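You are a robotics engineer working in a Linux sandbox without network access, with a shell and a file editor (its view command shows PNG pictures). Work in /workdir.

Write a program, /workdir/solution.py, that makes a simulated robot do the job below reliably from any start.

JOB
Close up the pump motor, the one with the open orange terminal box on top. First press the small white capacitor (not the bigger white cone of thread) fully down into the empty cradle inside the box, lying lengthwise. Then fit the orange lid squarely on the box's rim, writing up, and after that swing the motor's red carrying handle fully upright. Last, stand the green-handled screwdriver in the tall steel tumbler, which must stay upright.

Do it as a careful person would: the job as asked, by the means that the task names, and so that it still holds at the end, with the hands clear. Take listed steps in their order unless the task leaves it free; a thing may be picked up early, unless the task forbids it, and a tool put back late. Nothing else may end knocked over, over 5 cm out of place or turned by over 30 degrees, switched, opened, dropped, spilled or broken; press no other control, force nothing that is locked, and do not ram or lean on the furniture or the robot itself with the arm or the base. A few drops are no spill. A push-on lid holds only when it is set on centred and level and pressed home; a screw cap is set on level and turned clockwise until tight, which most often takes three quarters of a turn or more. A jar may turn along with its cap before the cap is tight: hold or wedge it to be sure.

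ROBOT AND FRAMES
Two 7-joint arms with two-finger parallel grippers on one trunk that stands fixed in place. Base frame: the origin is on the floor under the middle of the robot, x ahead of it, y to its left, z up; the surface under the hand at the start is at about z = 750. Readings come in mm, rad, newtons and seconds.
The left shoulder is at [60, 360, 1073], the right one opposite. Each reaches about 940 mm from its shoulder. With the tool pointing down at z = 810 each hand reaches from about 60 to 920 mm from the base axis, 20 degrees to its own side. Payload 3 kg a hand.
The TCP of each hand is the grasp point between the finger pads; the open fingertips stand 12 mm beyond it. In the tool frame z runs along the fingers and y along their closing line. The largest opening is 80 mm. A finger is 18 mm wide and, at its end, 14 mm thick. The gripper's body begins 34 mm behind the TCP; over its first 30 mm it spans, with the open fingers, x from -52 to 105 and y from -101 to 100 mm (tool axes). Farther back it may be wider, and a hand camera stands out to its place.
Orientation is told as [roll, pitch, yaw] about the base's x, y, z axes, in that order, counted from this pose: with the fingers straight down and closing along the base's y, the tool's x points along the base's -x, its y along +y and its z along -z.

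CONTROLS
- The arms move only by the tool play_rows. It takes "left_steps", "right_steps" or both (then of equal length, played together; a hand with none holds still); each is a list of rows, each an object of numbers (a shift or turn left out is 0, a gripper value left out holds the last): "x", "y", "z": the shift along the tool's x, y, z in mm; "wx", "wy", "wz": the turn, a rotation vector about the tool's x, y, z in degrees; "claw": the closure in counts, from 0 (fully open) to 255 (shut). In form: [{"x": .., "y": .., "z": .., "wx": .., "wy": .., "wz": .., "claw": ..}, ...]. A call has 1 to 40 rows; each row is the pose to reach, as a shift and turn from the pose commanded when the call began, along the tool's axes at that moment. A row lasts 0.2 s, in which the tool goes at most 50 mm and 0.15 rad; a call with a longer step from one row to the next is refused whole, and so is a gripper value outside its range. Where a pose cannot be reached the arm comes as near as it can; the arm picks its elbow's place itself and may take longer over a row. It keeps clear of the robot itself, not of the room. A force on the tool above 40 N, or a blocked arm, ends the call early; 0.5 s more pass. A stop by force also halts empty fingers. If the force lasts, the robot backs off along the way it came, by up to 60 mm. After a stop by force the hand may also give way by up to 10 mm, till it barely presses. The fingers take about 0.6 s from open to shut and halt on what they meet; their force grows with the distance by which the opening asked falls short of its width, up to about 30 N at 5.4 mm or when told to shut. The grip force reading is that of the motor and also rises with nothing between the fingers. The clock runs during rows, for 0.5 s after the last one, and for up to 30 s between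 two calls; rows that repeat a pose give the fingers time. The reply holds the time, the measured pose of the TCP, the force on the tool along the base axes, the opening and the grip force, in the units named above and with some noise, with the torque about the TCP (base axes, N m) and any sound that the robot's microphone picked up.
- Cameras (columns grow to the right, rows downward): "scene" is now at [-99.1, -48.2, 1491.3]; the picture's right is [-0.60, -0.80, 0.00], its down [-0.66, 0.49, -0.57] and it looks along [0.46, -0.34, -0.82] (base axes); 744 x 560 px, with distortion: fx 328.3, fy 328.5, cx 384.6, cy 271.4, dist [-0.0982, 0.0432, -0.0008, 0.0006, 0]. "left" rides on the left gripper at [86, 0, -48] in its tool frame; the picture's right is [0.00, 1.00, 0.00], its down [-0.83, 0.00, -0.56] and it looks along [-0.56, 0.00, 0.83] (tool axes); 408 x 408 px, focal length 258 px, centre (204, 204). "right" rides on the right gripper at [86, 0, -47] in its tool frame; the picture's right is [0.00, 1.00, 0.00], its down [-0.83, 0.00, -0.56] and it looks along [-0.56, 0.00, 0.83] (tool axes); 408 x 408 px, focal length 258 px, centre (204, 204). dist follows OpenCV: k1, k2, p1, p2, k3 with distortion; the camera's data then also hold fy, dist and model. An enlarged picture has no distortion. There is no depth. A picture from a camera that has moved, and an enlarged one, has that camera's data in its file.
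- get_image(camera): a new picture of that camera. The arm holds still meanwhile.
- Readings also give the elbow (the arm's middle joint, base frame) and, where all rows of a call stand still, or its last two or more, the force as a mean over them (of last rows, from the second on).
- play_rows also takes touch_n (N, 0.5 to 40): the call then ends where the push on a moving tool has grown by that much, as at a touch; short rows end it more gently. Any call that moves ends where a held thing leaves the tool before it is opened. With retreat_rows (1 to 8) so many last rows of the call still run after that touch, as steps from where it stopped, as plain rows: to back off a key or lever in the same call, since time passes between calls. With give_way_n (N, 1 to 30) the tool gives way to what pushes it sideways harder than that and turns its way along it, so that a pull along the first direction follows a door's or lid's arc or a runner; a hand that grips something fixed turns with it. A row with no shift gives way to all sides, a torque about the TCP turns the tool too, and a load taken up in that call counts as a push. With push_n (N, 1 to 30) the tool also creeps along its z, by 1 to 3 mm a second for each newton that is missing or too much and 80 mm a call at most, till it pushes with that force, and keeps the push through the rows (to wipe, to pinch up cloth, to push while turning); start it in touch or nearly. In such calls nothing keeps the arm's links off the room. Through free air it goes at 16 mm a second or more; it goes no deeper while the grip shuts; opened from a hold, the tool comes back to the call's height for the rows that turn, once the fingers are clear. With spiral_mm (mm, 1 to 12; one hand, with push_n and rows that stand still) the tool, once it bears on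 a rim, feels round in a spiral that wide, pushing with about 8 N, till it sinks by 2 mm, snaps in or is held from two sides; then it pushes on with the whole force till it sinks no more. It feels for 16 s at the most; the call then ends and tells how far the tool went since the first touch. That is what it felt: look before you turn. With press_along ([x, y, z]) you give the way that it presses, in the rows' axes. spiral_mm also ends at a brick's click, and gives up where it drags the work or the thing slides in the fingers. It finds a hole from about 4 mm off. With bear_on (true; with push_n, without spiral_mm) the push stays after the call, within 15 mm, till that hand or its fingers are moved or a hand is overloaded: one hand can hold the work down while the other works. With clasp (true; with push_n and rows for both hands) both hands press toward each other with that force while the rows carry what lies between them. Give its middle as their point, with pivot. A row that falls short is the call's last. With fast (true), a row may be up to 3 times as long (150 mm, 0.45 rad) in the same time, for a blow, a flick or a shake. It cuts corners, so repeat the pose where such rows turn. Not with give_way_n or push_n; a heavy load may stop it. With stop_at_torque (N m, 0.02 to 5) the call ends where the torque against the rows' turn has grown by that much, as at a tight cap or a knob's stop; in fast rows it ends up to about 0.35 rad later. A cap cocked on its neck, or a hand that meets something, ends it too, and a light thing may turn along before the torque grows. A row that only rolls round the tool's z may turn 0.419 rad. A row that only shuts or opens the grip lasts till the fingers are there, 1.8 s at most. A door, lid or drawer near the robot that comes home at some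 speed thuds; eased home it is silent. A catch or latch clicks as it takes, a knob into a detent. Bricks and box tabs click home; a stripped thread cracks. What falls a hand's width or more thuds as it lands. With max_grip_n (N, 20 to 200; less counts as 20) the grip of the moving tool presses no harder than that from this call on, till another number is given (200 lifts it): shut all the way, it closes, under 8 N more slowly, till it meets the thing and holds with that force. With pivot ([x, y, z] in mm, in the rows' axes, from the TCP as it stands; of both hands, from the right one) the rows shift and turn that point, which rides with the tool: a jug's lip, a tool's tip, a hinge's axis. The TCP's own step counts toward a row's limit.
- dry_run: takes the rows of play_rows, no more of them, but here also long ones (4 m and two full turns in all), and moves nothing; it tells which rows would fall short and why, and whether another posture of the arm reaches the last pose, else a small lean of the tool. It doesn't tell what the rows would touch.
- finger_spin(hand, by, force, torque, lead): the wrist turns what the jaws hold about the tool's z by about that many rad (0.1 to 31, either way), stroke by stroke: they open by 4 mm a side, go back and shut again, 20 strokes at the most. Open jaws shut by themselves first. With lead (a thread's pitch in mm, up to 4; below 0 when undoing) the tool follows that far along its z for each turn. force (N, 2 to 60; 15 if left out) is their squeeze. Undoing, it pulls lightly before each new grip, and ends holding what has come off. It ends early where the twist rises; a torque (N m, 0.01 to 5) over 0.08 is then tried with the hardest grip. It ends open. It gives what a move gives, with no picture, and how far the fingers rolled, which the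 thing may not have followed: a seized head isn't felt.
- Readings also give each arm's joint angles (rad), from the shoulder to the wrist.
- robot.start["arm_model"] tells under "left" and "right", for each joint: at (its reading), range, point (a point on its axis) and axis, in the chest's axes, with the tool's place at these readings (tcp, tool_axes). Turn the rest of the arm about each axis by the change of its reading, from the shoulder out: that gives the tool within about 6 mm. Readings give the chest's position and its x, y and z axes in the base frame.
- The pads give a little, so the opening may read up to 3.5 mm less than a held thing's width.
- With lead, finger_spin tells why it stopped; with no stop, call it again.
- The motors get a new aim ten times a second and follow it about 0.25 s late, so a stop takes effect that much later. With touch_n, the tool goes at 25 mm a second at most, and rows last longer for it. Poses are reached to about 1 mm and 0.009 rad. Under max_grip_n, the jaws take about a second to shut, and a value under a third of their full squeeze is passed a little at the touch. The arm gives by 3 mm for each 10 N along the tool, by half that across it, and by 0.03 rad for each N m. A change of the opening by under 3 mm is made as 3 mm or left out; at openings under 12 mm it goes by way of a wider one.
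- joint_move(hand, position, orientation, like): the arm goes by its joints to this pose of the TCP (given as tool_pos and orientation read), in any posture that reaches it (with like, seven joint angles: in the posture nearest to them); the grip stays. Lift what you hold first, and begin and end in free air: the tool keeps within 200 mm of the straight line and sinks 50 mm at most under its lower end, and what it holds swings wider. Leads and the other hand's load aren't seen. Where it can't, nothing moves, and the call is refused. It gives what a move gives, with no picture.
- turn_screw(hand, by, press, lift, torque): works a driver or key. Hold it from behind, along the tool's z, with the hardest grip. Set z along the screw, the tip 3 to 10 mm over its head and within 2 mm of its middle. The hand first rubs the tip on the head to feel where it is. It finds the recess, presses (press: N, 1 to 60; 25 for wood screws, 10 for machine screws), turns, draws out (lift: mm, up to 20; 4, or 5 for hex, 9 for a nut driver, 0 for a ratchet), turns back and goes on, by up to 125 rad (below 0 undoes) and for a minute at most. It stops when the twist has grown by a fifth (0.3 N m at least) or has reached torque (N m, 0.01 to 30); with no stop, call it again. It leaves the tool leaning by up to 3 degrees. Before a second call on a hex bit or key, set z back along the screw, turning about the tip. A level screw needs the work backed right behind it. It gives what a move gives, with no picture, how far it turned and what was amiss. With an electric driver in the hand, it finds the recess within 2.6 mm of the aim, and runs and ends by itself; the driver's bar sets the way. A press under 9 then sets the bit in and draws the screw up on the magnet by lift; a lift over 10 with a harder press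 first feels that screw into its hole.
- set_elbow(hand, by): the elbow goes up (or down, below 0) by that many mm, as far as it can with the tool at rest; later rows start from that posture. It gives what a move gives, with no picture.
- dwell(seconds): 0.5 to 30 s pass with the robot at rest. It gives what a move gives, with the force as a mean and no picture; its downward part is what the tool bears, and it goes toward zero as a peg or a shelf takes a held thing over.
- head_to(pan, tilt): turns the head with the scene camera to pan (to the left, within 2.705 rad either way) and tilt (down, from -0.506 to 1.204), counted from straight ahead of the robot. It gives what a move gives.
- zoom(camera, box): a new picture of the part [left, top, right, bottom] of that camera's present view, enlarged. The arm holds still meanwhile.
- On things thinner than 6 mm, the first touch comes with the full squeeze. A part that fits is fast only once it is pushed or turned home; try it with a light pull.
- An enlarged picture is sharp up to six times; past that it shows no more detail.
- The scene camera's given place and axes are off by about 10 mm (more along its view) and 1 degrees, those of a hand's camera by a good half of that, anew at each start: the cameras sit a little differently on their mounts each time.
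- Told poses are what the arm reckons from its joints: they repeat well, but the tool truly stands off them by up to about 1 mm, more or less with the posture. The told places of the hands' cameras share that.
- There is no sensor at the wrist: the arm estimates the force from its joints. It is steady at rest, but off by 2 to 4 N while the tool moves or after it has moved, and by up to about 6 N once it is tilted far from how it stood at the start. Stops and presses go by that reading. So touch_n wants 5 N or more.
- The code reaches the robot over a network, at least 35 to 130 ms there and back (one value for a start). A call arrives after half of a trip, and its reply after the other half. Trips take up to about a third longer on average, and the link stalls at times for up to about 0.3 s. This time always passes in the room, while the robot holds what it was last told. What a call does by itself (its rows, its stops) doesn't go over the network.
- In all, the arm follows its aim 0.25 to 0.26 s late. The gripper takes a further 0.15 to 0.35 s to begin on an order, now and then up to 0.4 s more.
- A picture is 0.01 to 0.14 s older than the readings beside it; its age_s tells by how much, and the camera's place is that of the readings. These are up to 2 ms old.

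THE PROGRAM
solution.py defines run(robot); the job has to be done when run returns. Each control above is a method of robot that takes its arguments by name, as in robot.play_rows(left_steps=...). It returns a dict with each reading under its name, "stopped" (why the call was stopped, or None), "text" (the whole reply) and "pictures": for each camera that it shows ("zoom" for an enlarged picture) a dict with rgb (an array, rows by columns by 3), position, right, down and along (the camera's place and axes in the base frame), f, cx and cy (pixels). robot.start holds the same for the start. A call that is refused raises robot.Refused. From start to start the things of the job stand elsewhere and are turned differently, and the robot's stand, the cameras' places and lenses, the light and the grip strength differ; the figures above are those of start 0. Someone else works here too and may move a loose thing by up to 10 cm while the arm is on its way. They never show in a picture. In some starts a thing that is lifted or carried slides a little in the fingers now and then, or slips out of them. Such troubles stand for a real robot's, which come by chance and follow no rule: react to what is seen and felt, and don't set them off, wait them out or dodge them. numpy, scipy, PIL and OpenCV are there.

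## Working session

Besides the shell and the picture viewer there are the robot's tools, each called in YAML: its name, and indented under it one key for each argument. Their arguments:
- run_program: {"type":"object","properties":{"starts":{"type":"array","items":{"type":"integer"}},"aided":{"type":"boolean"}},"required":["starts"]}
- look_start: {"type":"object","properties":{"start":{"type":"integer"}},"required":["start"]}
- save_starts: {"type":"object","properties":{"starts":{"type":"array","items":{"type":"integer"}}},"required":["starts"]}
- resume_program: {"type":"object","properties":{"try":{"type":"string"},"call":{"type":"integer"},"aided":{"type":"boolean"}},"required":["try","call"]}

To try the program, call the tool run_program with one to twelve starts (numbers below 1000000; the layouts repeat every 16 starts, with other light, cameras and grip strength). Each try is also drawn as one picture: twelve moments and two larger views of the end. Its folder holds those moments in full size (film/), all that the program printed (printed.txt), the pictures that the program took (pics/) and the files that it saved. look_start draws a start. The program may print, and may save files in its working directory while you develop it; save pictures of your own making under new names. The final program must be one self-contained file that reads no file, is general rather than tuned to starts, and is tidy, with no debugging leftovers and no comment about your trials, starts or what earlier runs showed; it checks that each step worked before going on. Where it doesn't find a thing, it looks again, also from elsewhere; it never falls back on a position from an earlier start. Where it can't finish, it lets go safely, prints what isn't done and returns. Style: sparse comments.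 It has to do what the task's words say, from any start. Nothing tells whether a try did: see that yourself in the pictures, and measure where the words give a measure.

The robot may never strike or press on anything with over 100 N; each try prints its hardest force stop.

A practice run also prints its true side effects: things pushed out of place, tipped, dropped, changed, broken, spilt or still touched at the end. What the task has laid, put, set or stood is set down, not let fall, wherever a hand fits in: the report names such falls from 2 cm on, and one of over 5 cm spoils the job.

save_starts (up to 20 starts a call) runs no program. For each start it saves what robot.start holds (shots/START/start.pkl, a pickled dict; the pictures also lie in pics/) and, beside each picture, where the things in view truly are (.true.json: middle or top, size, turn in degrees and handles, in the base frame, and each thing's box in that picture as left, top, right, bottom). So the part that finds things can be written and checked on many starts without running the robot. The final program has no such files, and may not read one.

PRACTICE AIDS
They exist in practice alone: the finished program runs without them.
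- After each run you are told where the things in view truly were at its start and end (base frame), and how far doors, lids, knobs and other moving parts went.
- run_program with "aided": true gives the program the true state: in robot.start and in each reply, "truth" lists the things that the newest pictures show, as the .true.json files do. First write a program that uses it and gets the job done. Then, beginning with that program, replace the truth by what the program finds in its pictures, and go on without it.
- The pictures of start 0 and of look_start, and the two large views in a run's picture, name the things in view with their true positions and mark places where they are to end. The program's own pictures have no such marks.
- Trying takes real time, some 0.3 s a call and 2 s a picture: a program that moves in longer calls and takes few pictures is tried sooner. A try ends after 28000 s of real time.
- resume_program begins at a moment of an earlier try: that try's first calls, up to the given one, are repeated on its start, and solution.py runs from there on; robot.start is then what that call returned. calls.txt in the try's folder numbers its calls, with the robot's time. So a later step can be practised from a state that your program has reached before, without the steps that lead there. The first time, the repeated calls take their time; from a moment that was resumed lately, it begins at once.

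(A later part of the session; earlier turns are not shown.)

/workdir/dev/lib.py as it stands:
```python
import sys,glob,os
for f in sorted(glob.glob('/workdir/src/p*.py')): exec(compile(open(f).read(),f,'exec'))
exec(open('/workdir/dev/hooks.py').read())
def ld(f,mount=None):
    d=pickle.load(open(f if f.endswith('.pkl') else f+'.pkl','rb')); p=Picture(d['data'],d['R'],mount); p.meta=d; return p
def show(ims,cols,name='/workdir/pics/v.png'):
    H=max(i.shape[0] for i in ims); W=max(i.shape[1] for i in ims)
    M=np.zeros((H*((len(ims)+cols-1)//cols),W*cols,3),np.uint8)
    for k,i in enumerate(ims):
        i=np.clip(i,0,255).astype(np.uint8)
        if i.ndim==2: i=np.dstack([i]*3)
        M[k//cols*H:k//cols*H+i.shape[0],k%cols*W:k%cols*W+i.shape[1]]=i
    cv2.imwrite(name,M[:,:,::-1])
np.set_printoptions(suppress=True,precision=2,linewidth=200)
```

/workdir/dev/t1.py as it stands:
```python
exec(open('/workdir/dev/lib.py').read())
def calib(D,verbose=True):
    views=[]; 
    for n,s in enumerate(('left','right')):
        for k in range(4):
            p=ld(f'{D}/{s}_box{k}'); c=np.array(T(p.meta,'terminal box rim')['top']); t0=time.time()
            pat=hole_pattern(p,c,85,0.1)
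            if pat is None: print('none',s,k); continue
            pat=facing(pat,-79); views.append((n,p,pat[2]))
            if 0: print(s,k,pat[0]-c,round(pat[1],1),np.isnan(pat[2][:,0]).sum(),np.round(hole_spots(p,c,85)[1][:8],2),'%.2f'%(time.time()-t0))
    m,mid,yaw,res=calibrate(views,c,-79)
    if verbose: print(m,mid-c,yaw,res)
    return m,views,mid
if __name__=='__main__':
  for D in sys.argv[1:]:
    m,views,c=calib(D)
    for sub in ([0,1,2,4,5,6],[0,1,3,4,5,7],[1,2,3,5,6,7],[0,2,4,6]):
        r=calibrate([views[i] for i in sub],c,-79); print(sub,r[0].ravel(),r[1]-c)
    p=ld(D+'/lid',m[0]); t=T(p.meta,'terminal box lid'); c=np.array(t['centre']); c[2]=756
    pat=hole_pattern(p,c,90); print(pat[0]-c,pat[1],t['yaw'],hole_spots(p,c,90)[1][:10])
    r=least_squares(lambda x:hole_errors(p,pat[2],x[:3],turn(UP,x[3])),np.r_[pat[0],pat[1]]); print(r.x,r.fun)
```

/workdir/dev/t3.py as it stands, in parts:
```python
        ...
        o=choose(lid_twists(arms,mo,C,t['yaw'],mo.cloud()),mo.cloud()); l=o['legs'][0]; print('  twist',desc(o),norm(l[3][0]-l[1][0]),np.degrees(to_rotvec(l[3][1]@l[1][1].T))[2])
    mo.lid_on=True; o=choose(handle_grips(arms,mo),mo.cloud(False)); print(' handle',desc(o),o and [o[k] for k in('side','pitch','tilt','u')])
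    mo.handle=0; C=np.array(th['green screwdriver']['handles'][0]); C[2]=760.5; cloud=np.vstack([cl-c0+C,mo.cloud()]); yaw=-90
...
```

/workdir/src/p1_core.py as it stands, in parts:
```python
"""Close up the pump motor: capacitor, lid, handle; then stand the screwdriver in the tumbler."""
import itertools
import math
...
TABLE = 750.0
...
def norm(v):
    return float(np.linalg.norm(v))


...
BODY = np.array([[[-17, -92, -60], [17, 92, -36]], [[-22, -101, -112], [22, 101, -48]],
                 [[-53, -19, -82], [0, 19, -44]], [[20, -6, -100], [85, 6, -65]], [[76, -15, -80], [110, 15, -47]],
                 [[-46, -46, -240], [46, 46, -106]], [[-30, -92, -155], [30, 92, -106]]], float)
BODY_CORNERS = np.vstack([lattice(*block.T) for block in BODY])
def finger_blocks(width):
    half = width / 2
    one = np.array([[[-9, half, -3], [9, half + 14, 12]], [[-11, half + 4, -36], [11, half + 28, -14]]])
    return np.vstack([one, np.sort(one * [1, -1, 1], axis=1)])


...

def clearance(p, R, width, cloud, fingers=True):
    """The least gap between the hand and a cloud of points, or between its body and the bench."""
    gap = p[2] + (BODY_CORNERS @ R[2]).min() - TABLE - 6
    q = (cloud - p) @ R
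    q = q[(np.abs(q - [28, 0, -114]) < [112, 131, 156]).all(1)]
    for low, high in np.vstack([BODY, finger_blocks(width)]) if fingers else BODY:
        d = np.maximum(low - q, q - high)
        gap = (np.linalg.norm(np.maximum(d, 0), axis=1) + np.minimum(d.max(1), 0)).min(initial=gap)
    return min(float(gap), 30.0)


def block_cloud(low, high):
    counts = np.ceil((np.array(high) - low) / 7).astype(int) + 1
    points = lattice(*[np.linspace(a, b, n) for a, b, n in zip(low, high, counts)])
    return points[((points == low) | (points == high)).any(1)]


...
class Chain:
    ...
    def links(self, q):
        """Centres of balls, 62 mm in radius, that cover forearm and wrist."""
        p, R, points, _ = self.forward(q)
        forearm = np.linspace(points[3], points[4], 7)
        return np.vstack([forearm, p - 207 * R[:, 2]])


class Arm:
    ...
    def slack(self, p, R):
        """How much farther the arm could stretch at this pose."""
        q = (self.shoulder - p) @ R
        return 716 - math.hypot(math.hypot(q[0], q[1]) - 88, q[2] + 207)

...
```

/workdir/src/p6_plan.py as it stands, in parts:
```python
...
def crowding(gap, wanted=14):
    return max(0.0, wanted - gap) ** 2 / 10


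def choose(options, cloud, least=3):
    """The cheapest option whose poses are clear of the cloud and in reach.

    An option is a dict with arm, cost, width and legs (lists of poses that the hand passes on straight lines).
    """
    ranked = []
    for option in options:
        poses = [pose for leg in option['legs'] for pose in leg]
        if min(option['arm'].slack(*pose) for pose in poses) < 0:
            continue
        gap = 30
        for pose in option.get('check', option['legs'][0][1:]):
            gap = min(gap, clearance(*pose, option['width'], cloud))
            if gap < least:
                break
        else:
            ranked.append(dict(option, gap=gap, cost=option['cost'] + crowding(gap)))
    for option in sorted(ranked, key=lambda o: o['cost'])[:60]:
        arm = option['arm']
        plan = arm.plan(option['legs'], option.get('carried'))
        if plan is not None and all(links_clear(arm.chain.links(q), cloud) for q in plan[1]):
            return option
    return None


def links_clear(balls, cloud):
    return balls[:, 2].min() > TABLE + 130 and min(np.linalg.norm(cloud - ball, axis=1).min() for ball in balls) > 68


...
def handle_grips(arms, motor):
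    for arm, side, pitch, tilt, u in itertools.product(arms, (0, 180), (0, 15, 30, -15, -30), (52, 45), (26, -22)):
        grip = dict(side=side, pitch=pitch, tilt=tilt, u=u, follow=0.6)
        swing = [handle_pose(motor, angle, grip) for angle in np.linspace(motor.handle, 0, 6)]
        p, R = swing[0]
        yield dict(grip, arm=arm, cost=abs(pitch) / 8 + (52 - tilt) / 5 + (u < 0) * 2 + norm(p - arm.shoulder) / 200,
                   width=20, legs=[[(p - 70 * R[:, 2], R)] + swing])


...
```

```bash
cd /workdir; python - <<'E'
s=open('/workdir/src/p1_core.py').read()
a=s.index("def clearance("); b=s.index("def block_cloud")
s=s[:a]+'''def clearance(p, R, width, cloud):
    """The least gap between the hand and a cloud of points or the bench. Fingers may come 8 mm closer."""
    gap = min(p[2] + (BODY_CORNERS @ R[2]).min() - TABLE - 6, 30)
    q = (cloud - p) @ R
    q = q[(np.abs(q - [28, 0, -114]) < [112, 131, 156]).all(1)]
    for blocks, grace in ((BODY, 0), (finger_blocks(width), 8)):
        for low, high in blocks:
            d = np.maximum(low - q, q - high)
            gap = (np.linalg.norm(np.maximum(d, 0), axis=1) + np.minimum(d.max(1), 0) + grace).min(initial=gap)
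    return float(gap)


'''+s[b:]
open('/workdir/src/p1_core.py','w').write(s)
s=open('/workdir/src/p6_plan.py').read()
s=s.replace('''    for option in sorted(ranked, key=lambda o: o['cost'])[:60]:
        arm = option['arm']
        plan = arm.plan(option['legs'], option.get('carried'))
        if plan is not None and all(links_clear(arm.chain.links(q), cloud) for q in plan[1]):
            return option
''','''    failures = collections.Counter()
    for option in sorted(ranked, key=lambda o: o['cost']):
        arm = option['arm']
        stance = arm.side, b''.join(leg[-1][1].round(3).tobytes() for leg in option['legs'])
        if failures[stance] < 2 and failures.total() < 200:
            plan = arm.plan(option['legs'], option.get('carried'))
            if plan is not None and all(links_clear(arm.chain.links(q), cloud) for q in plan[1]):
                return option
            failures[stance] += 1
''')
s=s.replace("(0, 15, 30, -15, -30), (52, 45), (26, -22)):","(0, 15, 30, 45, 55, -15, -30),\n                                                       (52, 60, 68), (26, 31, -28)):")
s=s.replace("cost=abs(pitch) / 8 + (52 - tilt) / 5 + (u < 0) * 2 + norm(p - arm.shoulder) / 200,","cost=abs(pitch) / 12 + (tilt - 52) / 10 + (u < 0) * 5 + crowding(arm.slack(p, R), 15),")
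s=s.replace("(p - 70 * R[:, 2], R)] + swing","(p - 55 * R[:, 2], R)] + swing")
s=s.replace("width=20, legs=[[(p - 55","width=18, legs=[[(p - 55")
open('/workdir/src/p6_plan.py','w').write(s)
E
sed -i 's/^import itertools/import collections\nimport itertools/' src/p1_core.py; sed -i 's/mo.cloud(False)); print/mo.cloud(False),8); print/' dev/t3.py; python dev/t3.py 0 1 2 8 11 | grep -v "cap\|lid\|twist"
```

```text
3890
L 0
 handle r c0.0 gap14 slack129 yaw-79 z[-0.77 -0.15 -0.62] [0, 0, 52, 31]
 driver r c0.0 gap19 slack71 yaw-90 z[ 0.   -0.17 -0.98]
 stand r c4.7 gap9 slack498 yaw100 z[ 0.17 -0.97 -0.17]
 t 2
L 1
 handle l c1.3 gap14 slack68 yaw-72 z[-0.7  -0.4  -0.59] [0, -15, 52, 31]
 driver l c2.7 gap15 slack7 yaw-91 z[ 0.14 -0.17 -0.98]
 stand l c2.0 gap12 slack199 yaw100 z[ 0.17 -0.97 -0.17]
 t 1
L 2
 handle l c1.3 gap14 slack42 yaw-72 z[-0.7  -0.4  -0.59] [0, -15, 52, 31]
 driver None
  hook l c4.0 gap14 slack2 yaw140 z[ 0.44 -0.37 -0.82]
  pull 39.0 -73.0717015074984 tip h 10.999999999999984
 driver l c4.6 gap8 slack16 yaw-74 z[ 0.15 -0.28 -0.95]
 stand l c1.0 gap12 slack149 yaw100 z[ 0.17 -0.94 -0.31]
 t 8
L 8
 handle r c3.2 gap11 slack46 yaw-94 z[-0.76  0.36 -0.53] [0, 30, 52, 31]
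 driver None
  hook r c19.3 gap6 slack27 yaw168 z[ 0.44  0.08 -0.89]
  pull 39.0 -73.0717015074984 tip h 19.000000000000004
 driver r c3.2 gap10 slack7 yaw-73 z[ 0.07  0.02 -1.  ]
 stand r c9.2 gap7 slack498 yaw160 z[ 0.94 -0.34  0.  ]
 t 9
L 11
 handle r c7.0 gap9 slack52 yaw-108 z[-0.6   0.72 -0.35] [0, 55, 52, 31]
 driver None
  hook None
 t 5
```

```bash
cd /workdir; ls; ls src dev runs; wc -l src/*.py dev/*.py
```

```text
dev
pics
runs
shots
solution.py
src
start0
tab.py
dev:
base.py
base2.py
cal0.py
geo.py
hooks.py
kin.py
lib.py
mont.py
t.py
t1.py
t2.py
t3.py
t4.py
x1.py
x2.py
x3.py

runs:
002_start0
003_start2
004_start0
005_start0
006_start10
007_start10
008_start10
009_start12
010_start12
011_start7
012_start10
012_start7
013_start1
013_start11

src:
p1_core.py
p2_motor.py
p3_cam.py
p4_see.py
p6_plan.py
  341 src/p1_core.py
   34 src/p2_motor.py
   96 src/p3_cam.py
   88 src/p4_see.py
  162 src/p6_plan.py
   64 dev/base.py
   25 dev/base2.py
   39 dev/cal0.py
   36 dev/geo.py
    8 dev/hooks.py
   39 dev/kin.py
   14 dev/lib.py
    9 dev/mont.py
   24 dev/t.py
   21 dev/t1.py
   43 dev/t2.py
   36 dev/t3.py
   11 dev/t4.py
   41 dev/x1.py
   27 dev/x2.py
   47 dev/x3.py
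 1205 total
```

```bash
cd /workdir; cat src/p1_core.py
```

```text
"""Close up the pump motor: capacitor, lid, handle; then stand the screwdriver in the tumbler."""
import collections
import itertools
import math

import cv2
import numpy as np
from scipy.optimize import least_squares
from scipy.spatial.transform import Rotation

TABLE = 750.0
RIM = TABLE + 152
CRUISE = RIM + 105
EX, EY, UP = np.eye(3)
DOWN = np.diag([-1.0, 1.0, -1.0])
CAMERA_AT = np.array([86.0, 0.0, -48.0])
CAMERA_ALONG = np.array([-0.5623, 0.0, 0.827])
CAMERA_TILT = 34.2


class Failed(Exception):
    pass


class Dropped(Failed):
    pass


# ---------------------------------------------------------------- geometry

def norm(v):
    return float(np.linalg.norm(v))


def unit(v):
    return v / norm(v)


def cross_matrix(a):
    return np.array([[0, -a[2], a[1]], [a[2], 0, -a[0]], [-a[1], a[0], 0]])


def from_rotvec(w):
    angle = norm(w)
    if angle < 1e-6:
        return np.eye(3) + cross_matrix(w)
    k = cross_matrix(w / angle)
    return np.eye(3) + math.sin(angle) * k + (1 - math.cos(angle)) * k @ k


def to_rotvec(R):
    v = np.array([R[2, 1] - R[1, 2], R[0, 2] - R[2, 0], R[1, 0] - R[0, 1]]) / 2
    sine, cosine = norm(v), (np.trace(R) - 1) / 2
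    if sine < 1e-4:
        return v if cosine > 0 else Rotation.from_matrix(R).as_rotvec()
    return v * math.atan2(sine, cosine) / sine


def turn(axis, degrees):
    return from_rotvec(math.radians(degrees) * np.asarray(axis, float))


def heading(degrees):
    return turn(UP, degrees)[:, 0]


def bearing(v):
    return math.degrees(math.atan2(v[1], v[0]))


def wrap(degrees, period=360):
    return (degrees + period / 2) % period - period / 2


def tool(yaw, pitch=0.0, roll=0.0):
    """Tool axes. The camera sits opposite the heading; a positive pitch points the fingers toward it."""
    return turn(UP, yaw) @ turn(EX, roll) @ turn(EY, pitch) @ DOWN


def swing_twist(R):
    axis = np.cross(-UP, R[:, 2])
    swing = axis * math.atan2(norm(axis), -R[2, 2]) / max(norm(axis), 1e-9)
    return swing, bearing(-from_rotvec(-swing) @ R[:, 0])


def densify(start, poses, step, angle=0.12):
    path = []
    for (p0, R0), (p1, R1) in zip([start] + poses, poses):
        w = to_rotvec(R0.T @ R1)
        n = max(1, math.ceil(max(norm(p1 - p0) / step, norm(w) / angle)))
        path += [(p0 + (p1 - p0) * i / n, R0 @ from_rotvec(w * i / n)) for i in range(1, n + 1)]
    return path


def lattice(xs, ys, zs):
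    return np.array(list(itertools.product(xs, ys, zs)), float)


# The hand as blocks (low and high corner) in the tool frame: body, sensor block, camera, wrist.
BODY = np.array([[[-17, -92, -60], [17, 92, -36]], [[-22, -101, -112], [22, 101, -48]],
                 [[-53, -19, -82], [0, 19, -44]], [[20, -6, -100], [85, 6, -65]], [[76, -15, -80], [110, 15, -47]],
                 [[-46, -46, -240], [46, 46, -106]], [[-30, -92, -155], [30, 92, -106]]], float)
BODY_CORNERS = np.vstack([lattice(*block.T) for block in BODY])


def finger_blocks(width):
    half = width / 2
    one = np.array([[[-9, half, -3], [9, half + 14, 12]], [[-11, half + 4, -36], [11, half + 28, -14]]])
    return np.vstack([one, np.sort(one * [1, -1, 1], axis=1)])


def fingertip_depth(R, width):
    """How far the lowest corner of the fingers lies under the TCP."""
    return -float((lattice([-9, 9], [-width / 2 - 14, width / 2 + 14], [12]) @ R[2]).min())


def clearance(p, R, width, cloud):
    """The least gap between the hand and a cloud of points or the bench. Fingers may come 8 mm closer."""
    gap = min(p[2] + (BODY_CORNERS @ R[2]).min() - TABLE - 6, 30)
    q = (cloud - p) @ R
    q = q[(np.abs(q - [28, 0, -114]) < [112, 131, 156]).all(1)]
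    for blocks, grace in ((BODY, 0), (finger_blocks(width), 8)):
        for low, high in blocks:
            d = np.maximum(low - q, q - high)
            gap = (np.linalg.norm(np.maximum(d, 0), axis=1) + np.minimum(d.max(1), 0) + grace).min(initial=gap)
    return float(gap)


def block_cloud(low, high):
    counts = np.ceil((np.array(high) - low) / 7).astype(int) + 1
    points = lattice(*[np.linspace(a, b, n) for a, b, n in zip(low, high, counts)])
    return points[((points == low) | (points == high)).any(1)]


def drum_cloud(radius, start, end):
    """Surface points of a cylinder round the x axis."""
    def ring(x, r):
        angles = np.linspace(0, 2 * math.pi, int(r) + 4, endpoint=False)
        return np.c_[np.full(len(angles), x), r * np.cos(angles), r * np.sin(angles)]

    return np.vstack([ring(x, radius) for x in np.arange(start, end, 8)]
                     + [ring(x, r) for x in (start, end) for r in np.arange(radius, 0, -9)])


# ---------------------------------------------------------------- arms

class Chain:
    """Kinematics of one arm."""

    def __init__(self, start, side):
        model, chest = start['arm_model'][side], np.array(start['chest position'])
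        self.zero = np.array(model['at'])
        self.low, self.high = np.array(model['range']).T + [[0.1], [-0.1]]
        self.low[3], self.low[5] = 0.56, -0.3
        self.points = np.array(model['point']) + chest
        self.axes = np.array([unit(np.array(a)) for a in model['axis']])
        self.tcp = np.array(model['tcp']) + chest
        self.R = Rotation.from_matrix(np.array(model['tool_axes']).T).as_matrix()

    def forward(self, q):
        R, t = np.eye(3), np.zeros(3)
        points, axes = np.empty((7, 3)), np.empty((7, 3))
        for i in range(7):
            points[i], axes[i] = R @ self.points[i] + t, R @ self.axes[i]
            R = R @ from_rotvec(self.axes[i] * (q[i] - self.zero[i]))
            t = points[i] - R @ self.points[i]
        return R @ self.tcp + t, R @ self.R, points, axes

    def inverse(self, p, R, q, rounds=25):
        for _ in range(rounds):
            x, Q, points, axes = self.forward(q)
            error = np.r_[(p - x) / 300, to_rotvec(R @ Q.T)]
            size = norm(error)
            if size < 2e-3:
                return q
            error *= min(1, 0.4 / size)
            J = np.vstack([np.cross(axes, x - points).T / 300, axes.T])
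            for _ in range(2):
                step = J.T @ np.linalg.solve(J @ J.T + (2e-4 + 0.02 * min(size, 0.4)) * np.eye(6), error)
                out = (q + step < self.low) | (q + step > self.high)
                if not out.any():
                    break
                part = np.where(out, np.clip(q + step, self.low, self.high) - q, 0)
                error, q = error - J @ part, q + part
                J[:, out] = 0
            q = np.clip(q + step, self.low, self.high)
        return None

    def follow(self, q, start, poses):
        """The joint angles at the end of a path, or None where the arm can't follow it."""
        for p, R in densify(start, poses, 70, 0.3):
            new = self.inverse(p, R, q)
            if new is None or np.abs(new - q).max() > 0.9:
                return None
            q = new
        return q

    def links(self, q):
        """Centres of balls, 62 mm in radius, that cover forearm and wrist."""
        p, R, points, _ = self.forward(q)
        forearm = np.linspace(points[3], points[4], 7)
        return np.vstack([forearm, p - 207 * R[:, 2]])


class Arm:
    def __init__(self, robot, side, state):
        self.robot, self.side, self.state = robot, side, state
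        self.chain = Chain(robot.start, side)
        self.shoulder = self.chain.points[0]
        self.aim = self.pose
        self.doubt = np.diag([0.3] * 3 + [1e-5] * 3)
        self.load = None
        self.carried = np.zeros((1, 3))
        self.mount = None

    def reading(self, name):
        return np.array(self.state[f'{self.side}_{name}'], float)

    @property
    def pose(self):
        return self.reading('tool_pos'), Rotation.from_euler('xyz', self.reading('orientation')).as_matrix() @ DOWN

    @property
    def joints(self):
        return self.reading('joint angles')

    @property
    def opening(self):
        return float(self.reading('opening'))

    def rows(self, path):
        p0, R0 = self.aim
        return [dict(zip(('x', 'y', 'z', 'wx', 'wy', 'wz'),
                         map(float, np.r_[R0.T @ (p - p0), np.degrees(to_rotvec(R0.T @ R))]))) for p, R in path]

    def track(self, path, stopped, yielding):
        """Rows count from the commanded pose, which is not reported: filter it from the readings."""
        p, R = self.pose
        start, self.aim = self.aim, path[-1]
        noise = np.diag([0.4] * 3 + [2e-5] * 3)
        if stopped:
            self.aim = min(densify(start, path, 0.3, 0.002),
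                           key=lambda a: norm(a[0] - p) + 60 * norm(to_rotvec(a[1].T @ R)))
        F = np.eye(6)
        F[:3, 3:] = -cross_matrix(self.aim[0] - start[0])
        self.doubt = F @ self.doubt @ F.T + noise * (1.0 if stopped or yielding else 0.02)
        miss = np.r_[p - self.aim[0], to_rotvec(R @ self.aim[1].T)]
        if yielding or norm(miss[:3]) > 5 or norm(miss[3:]) > 0.04:
            self.aim, self.doubt = (p, R), noise * 4
        elif norm(self.reading('force')) < 7:
            gain = self.doubt @ np.linalg.inv(self.doubt + noise)
            change = gain @ miss
            self.aim = self.aim[0] + change[:3], from_rotvec(change[3:]) @ self.aim[1]
            self.doubt = self.doubt - gain @ self.doubt

    def play(self, poses, step=35, angle=0.12, width=None, **options):
        """Go through the poses on straight lines. True if a touch or a force ended the move."""
        path = densify(self.aim, poses, step, angle)
        while path:
            count = min(len(path), 40)
            while norm(to_rotvec(self.aim[1].T @ path[count - 1][1])) > 2.6:
                count -= 1
            part, path = path[:count], path[count:]
            rows = self.rows(part)
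            if width is not None:
                rows = [dict(row, claw=int(np.clip(round(255 * (1 - width / 80)), 0, 255))) for row in rows]
            reply = self.robot.play_rows(**{f'{self.side}_steps': rows}, **options)
            self.state.update(reply)
            self.track(part, reply['stopped'], 'push_n' in options)
            if self.load and self.opening < self.load - 6:
                self.load = None
                raise Dropped('it slipped out of the fingers')
            if reply['stopped']:
                return True
        return False

    def move(self, p, R=None, **options):
        return self.play([(np.array(p, float), self.aim[1] if R is None else R)], **options)

    def shift(self, by, **options):
        return self.move(self.aim[0] + by, **options)

    def feel(self, p, R=None, touch=6, step=3):
        return self.move(p, R, step=step, touch_n=touch)

    def set_width(self, width):
        self.load, self.carried = None, np.zeros((1, 3))
        self.move(self.aim[0], width=width)

    def slack(self, p, R):
        """How much farther the arm could stretch at this pose."""
        q = (self.shoulder - p) @ R
        return 716 - math.hypot(math.hypot(q[0], q[1]) - 88, q[2] + 207)

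    def routes(self, start, goal, carried):
        """Ways from pose to pose above everything on the bench, with the wrist turning either way."""
        def raised(p, R):
            lowest = p[2] + min((np.vstack([BODY_CORNERS, carried]) @ R[2]).min(), -15)
            p = p + UP * max(0, CRUISE - 15 - lowest)
            return p + heading(bearing(self.shoulder - p)) * max(0, 4 - self.slack(p, R)), R

        (p0, R0), (p1, R1) = raised(*start), raised(*goal)
        (s0, yaw0), (s1, yaw1) = swing_twist(R0), swing_twist(R1)
        short = wrap(yaw1 - yaw0)
        for twist in (short, short - math.copysign(360, short)):
            n = 1 + int(max(abs(twist) / 35, norm(s1 - s0) / 0.4))
            middle = [raised(p0 + (p1 - p0) * t, from_rotvec(s0 + (s1 - s0) * t) @ tool(yaw0 + twist * t))
                      for t in np.arange(1, n) / n]
            yield [(p0, R0)] + middle + [(p1, R1), goal]

    def plan(self, legs, carried=None):
        """The route to the first leg and each leg's last joint angles, or None if out of reach."""
        if min(self.slack(*pose) for leg in legs for pose in leg) < 0:
            return None
        q, here, first, postures = self.joints, self.aim, None, []
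        for leg in legs:
            for route in self.routes(here, leg[0], carried if first and carried is not None else self.carried):
                end = self.chain.follow(q, here, route + leg[1:])
                if end is not None:
                    break
            else:
                return None
            q, here, first = end, leg[-1], first or route
            postures.append(q)
        return first, postures

    def travel(self, p, R, step=35, width=None):
        plan = self.plan([[(p, R)]])
        if plan is None:
            raise Failed(f'the {self.side} arm finds no way')
        self.play(plan[0] + [(p, R)], step=step, width=width)
        if norm(self.pose[0] - p) > 2.5:
            self.move(p, R, step=10)
        if norm(self.pose[0] - p) > 4 or norm(to_rotvec(self.pose[1].T @ R)) > 0.04:
            raise Failed(f'the {self.side} arm falls short')

    def park(self):
        side = math.copysign(1, self.shoulder[1])
        p = np.array([330, 640 * side, CRUISE + 130])
        if norm(self.aim[0] - p) > 10:
            self.travel(p, tool(0), step=45)
```

```bash
cd /workdir; cat src/p2_motor.py src/p3_cam.py src/p4_see.py
```

```text
# ---------------------------------------------------------------- the motor

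HANDLE_PIVOT, HANDLE_RADIUS, HANDLE_FOLDED = 19.0, 80.0, 110.0


class Motor:
    """Frame at the middle of the box's rim: u toward the pump, v toward the terminal block and the handle."""

    def __init__(self, centre, yaw):
        self.place(centre, yaw)
        self.lid_on = False
        self.handle = HANDLE_FOLDED

    def place(self, centre, yaw):
        self.centre, self.yaw = np.array(centre, float), yaw
        self.axes = turn(UP, yaw)
        self.u, self.v = self.axes[:, 0], self.axes[:, 1]

    def at(self, u, v, z=0.0):
        return self.centre + self.axes @ np.array([u, v, z], float)

    def bar(self, angle, u=0.0):
        a = math.radians(angle)
        return self.at(u, HANDLE_RADIUS * math.sin(a), HANDLE_RADIUS * math.cos(a) - HANDLE_PIVOT)

    def cloud(self, handle=True):
        drums = np.vstack([drum_cloud(68, -68, 68), drum_cloud(57, -90, -68), drum_cloud(46, 68, 120)]) - 90 * UP
        parts = [drums[drums[:, 2] > -130], block_cloud([-55, -43, -40], [55, 43, 24 if self.lid_on else 0]),
                 block_cloud([-12, 42, -30], [12, 60, -5])]
        if handle:
            parts.append(block_cloud([-66, -7, 0], [66, 7, HANDLE_RADIUS + 5]) @ turn(EX, self.handle) - HANDLE_PIVOT * UP)
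        return self.centre + np.vstack(parts) @ self.axes.T


# ---------------------------------------------------------------- pictures

class Picture:
    def __init__(self, data, tool_axes=None, mount=None):
        self.data, self.tool_axes = data, tool_axes
        self.rgb = np.asarray(data['rgb'], np.float32)
        self.focal = np.array([data['f'], data.get('fy') or data['f']], float)
        self.middle = np.array([data['cx'], data['cy']], float)
        self.position, self.axes = self.placed(mount)

    def placed(self, mount):
        position = np.array(self.data['position'], float)
        axes = np.array([self.data[k] for k in ('right', 'down', 'along')], float).T
        if mount is None:
            return position, axes
        return position + self.tool_axes @ mount[:3], from_rotvec(self.tool_axes @ np.radians(mount[3:])) @ axes

    def project(self, points, mount=None):
        position, axes = (self.position, self.axes) if mount is None else self.placed(mount)
        q = (points - position) @ axes
        xy = q[..., :2] / np.maximum(q[..., 2:], 1e-3)
        if self.data.get('dist') is not None:
            k1, k2 = self.data['dist'][:2]
            r2 = np.minimum((xy ** 2).sum(-1, keepdims=True), 4)
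            xy = xy * (1 + k1 * r2 + k2 * r2 ** 2)
        return self.middle + self.focal * xy

    def on_plane(self, pixels, z):
        xy = (np.asarray(pixels, float) - self.middle) / self.focal
        rays = xy @ self.axes[:, :2].T + self.axes[:, 2]
        return self.position + rays * (z - self.position[2]) / rays[..., 2:]

    def sample(self, points, image=None):
        pixels = np.clip(self.project(points), -1e4, 1e4).astype(np.float32)
        flat = pixels if pixels.ndim == 3 else pixels.reshape(1, -1, 2)
        values = cv2.remap(self.rgb if image is None else image, flat, None, cv2.INTER_LINEAR)
        return values if pixels.ndim == 3 else values[0]


class Plan:
    """A level grid on which pictures are laid out as seen from straight above."""

    def __init__(self, centre, half, cell, yaw=0.0):
        self.centre, self.cell, self.axes = np.array(centre, float), cell, turn(UP, yaw)
        self.count = int(half / cell)
        steps = np.arange(2 * self.count + 1)
        self.points = self.at(np.stack(np.meshgrid(steps, steps), -1))

    def at(self, cells):
        return self.centre + (np.asarray(cells, float) - self.count) * self.cell @ self.axes[:, :2].T


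def peaks(response, radius, most):
    """Local maxima as (column, row, value), refined to a fraction of a cell."""
    size = 2 * radius + 1
    top = (response == cv2.dilate(response, np.ones((size, size), np.uint8))) & (response > 0)
    top[[0, -1]] = top[:, [0, -1]] = False
    rows, columns = np.nonzero(top)

    def vertex(a, b, c):
        return (a - c) / min(2 * (a - 2 * b + c), -1e-9)

    order = np.argsort(-response[rows, columns])[:most]
    return np.array([(j + vertex(*response[i, j - 1:j + 2]), i + vertex(*response[i - 1:i + 2, j]), response[i, j])
                     for i, j in zip(rows[order], columns[order])]).reshape(-1, 3)


def stereo_heights(first, second, grid):
    """Heights over the bench in the grid's cells, NaN where unseen, from two pictures taken at one level."""
    base = second.position - first.position
    plan = Plan(grid.centre, grid.count * grid.cell + 60, 1.2, bearing(base))
    pair = [np.pad((255 * (picture.sample(plan.points) / 255) ** 0.6).astype(np.uint8), ((0, 0), (64, 0), (0, 0)))
            for picture in (first, second)]
    matcher = cv2.StereoSGBM_create(-4, 48, 5, P1=600, P2=3600, disp12MaxDiff=1, uniquenessRatio=12,
                                    speckleWindowSize=100, speckleRange=1, mode=cv2.STEREO_SGBM_MODE_HH)
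    shift = matcher.compute(*pair)[:, 64:] / 16 * plan.cell
    points = plan.points + (first.position - plan.points) * (shift / (shift + norm(base[:2])))[..., None]
    points = points[(shift > -3) & (pair[0][:, 64:].max(2) > 0)]
    cells = np.round((points - grid.centre)[:, :2] / grid.cell).astype(int) + grid.count
    inside = ((cells >= 0) & (cells <= 2 * grid.count)).all(1)
    cells, size = tuple(cells[inside].T[::-1]), grid.points.shape[:2]
    total, count = np.zeros(size), np.zeros(size)
    np.add.at(total, cells, points[inside, 2] - TABLE)
    np.add.at(count, cells, 1)
    return np.where(count >= 5, total / np.maximum(count, 1), np.nan)


def clutter_cloud(pictures, centre):
    """What stands on the bench round a point, as columns of points."""
    grid = Plan([centre[0], centre[1], TABLE], 200, 5)
    heights = np.fmin(*[stereo_heights(pictures[0], other, grid) for other in pictures[1:]])
    heights = cv2.medianBlur(np.nan_to_num(heights).clip(0, 180).astype(np.uint8), 3).astype(float)
    return np.vstack([grid.points[heights > depth + 16] + (heights[heights > depth + 16, None] - depth) * UP
                      for depth in range(0, 170, 20)])


# ---------------------------------------------------------------- box and lid: four screw holes

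HOLES = np.array([[1, 1, 0], [-1, 1, 0], [-1, -1, 0], [1, -1, 0]]) * [46.5, 34.5, 0]
LID_FLANGE, LID_TOP, LID_LIP = 6.0, 27.0, 3.0


def ramp(x, low, high):
    return np.clip((x - low) / (high - low), 0, 1)


def hue_saturation(rgb):
    hsv = cv2.cvtColor(rgb + 2, cv2.COLOR_RGB2HSV)
    return wrap(hsv[..., 0]), hsv[..., 1], hsv[..., 2]


def warm(rgb):
    hue, saturation, value = hue_saturation(rgb)
    return ramp(saturation, 0.42, 0.62) * ramp(-np.abs(hue - 7), -28, -20) * ramp(value, 35, 55)


def hole_spots(picture, centre, half):
    plan = Plan(centre, half, 0.4)
    rgb = picture.sample(plan.points)
    red = np.log(rgb[..., 0] + 15)
    both = np.dstack([red, red - np.log(rgb[..., 1] + 15)])
    y, x = np.mgrid[-11:12, -11:12] * plan.cell
    radius, angle = np.hypot(x, y), np.arctan2(y, x)

    def mean(image, kernel):
        return cv2.filter2D(image, -1, (kernel / kernel.sum()).astype(np.float32))

    ring = ramp(radius, 2.1, 2.5) * ramp(-radius, -4.1, -3.7)
    core = mean(red, ramp(-radius, -2.2, -1.8))
    sectors = np.array([mean(both, ring * (np.cos(angle - a) > 0.7)) for a in np.arange(6) * math.pi / 3])
    around, tint = sectors[..., 0], sectors[..., 1].min(0)
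    response = (0.6 * around.mean(0) + 0.4 * around.min(0) - core) * ramp(tint, 0.08, 0.25) * (around.min(0) > core)
    found = peaks(response, 5, 40)
    found = found[found[:, 2] > 0.06]
    return plan.at(found[:, :2]), np.minimum(found[:, 2], 0.6)


def hole_pattern(picture, centre, half, slack=0.06):
    """The four holes of box or lid near a point: (middle, yaw, pixels), a missing hole as NaN; or None."""
    spots, strength = hole_spots(picture, centre, half)
    z, model = spots[:, 0] + 1j * spots[:, 1], HOLES[:, 0] + 1j * HOLES[:, 1]
    best, best_score = None, 0
    for i, j in itertools.permutations(range(len(z)), 2):
        factor = (z[i] - z[j]) / (model[0] - model[1])
        if abs(abs(factor) - 1) > slack:
            continue
        misses = np.abs(z[i] + (model - model[0]) * factor - z[:, None])
        nearest, miss = misses.argmin(0), misses.min(0)
        seen = miss < 1.2 + 25 * slack
        score = ((0.25 + strength[nearest]) * (1 - miss / 6))[seen].sum()
        if seen.sum() >= 3 and score > best_score:
            best, best_score = (nearest, seen), score
    if best is None:
        return None
    nearest, seen = best
    factor, middle = np.linalg.lstsq(np.c_[model, np.ones(4)][seen], z[nearest][seen], rcond=None)[0]
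    pixels = np.where(seen[:, None], picture.project(spots[nearest]), np.nan)
    return np.array([middle.real, middle.imag, centre[2]]), math.degrees(np.angle(factor)), pixels


def facing(pattern, yaw):
    """The same pattern, numbered from the end that points nearest to yaw."""
    middle, own, pixels = pattern
    return pattern if abs(wrap(own - yaw)) < 90 else (middle, wrap(own + 180), np.roll(pixels, 2, 0))


def hole_errors(picture, pixels, middle, axes, mount=None):
    scale = norm(picture.position - middle) / picture.focal[0]
    return np.nan_to_num(picture.project(middle + HOLES @ axes.T, mount) - pixels).ravel() * scale


def calibrate(views, middle, yaw):
    """Mount errors of the hand cameras and the place of the box, from (camera number, picture, pixels)."""
    def errors(x):
        parts = []
        for n, picture, pixels in views:
            e = hole_errors(picture, pixels, x[12:15], turn(UP, x[15]), x[6 * n:6 * n + 6]).reshape(4, 2)
            parts += [(e - e.mean(0)).ravel() / 0.12, e.mean(0) / 0.3]
        return np.concatenate(parts + [x[:12] / np.tile([6, 6, 6, 0.5, 0.5, 0.5], 2), [(x[14] - RIM) / 0.5]])

    fit = least_squares(errors, np.r_[np.zeros(12), middle, yaw], loss='soft_l1', f_scale=2)
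    return fit.x[:12].reshape(2, 6), fit.x[12:15], fit.x[15], np.abs(fit.fun[:-13]).reshape(-1, 10).max(1)
```

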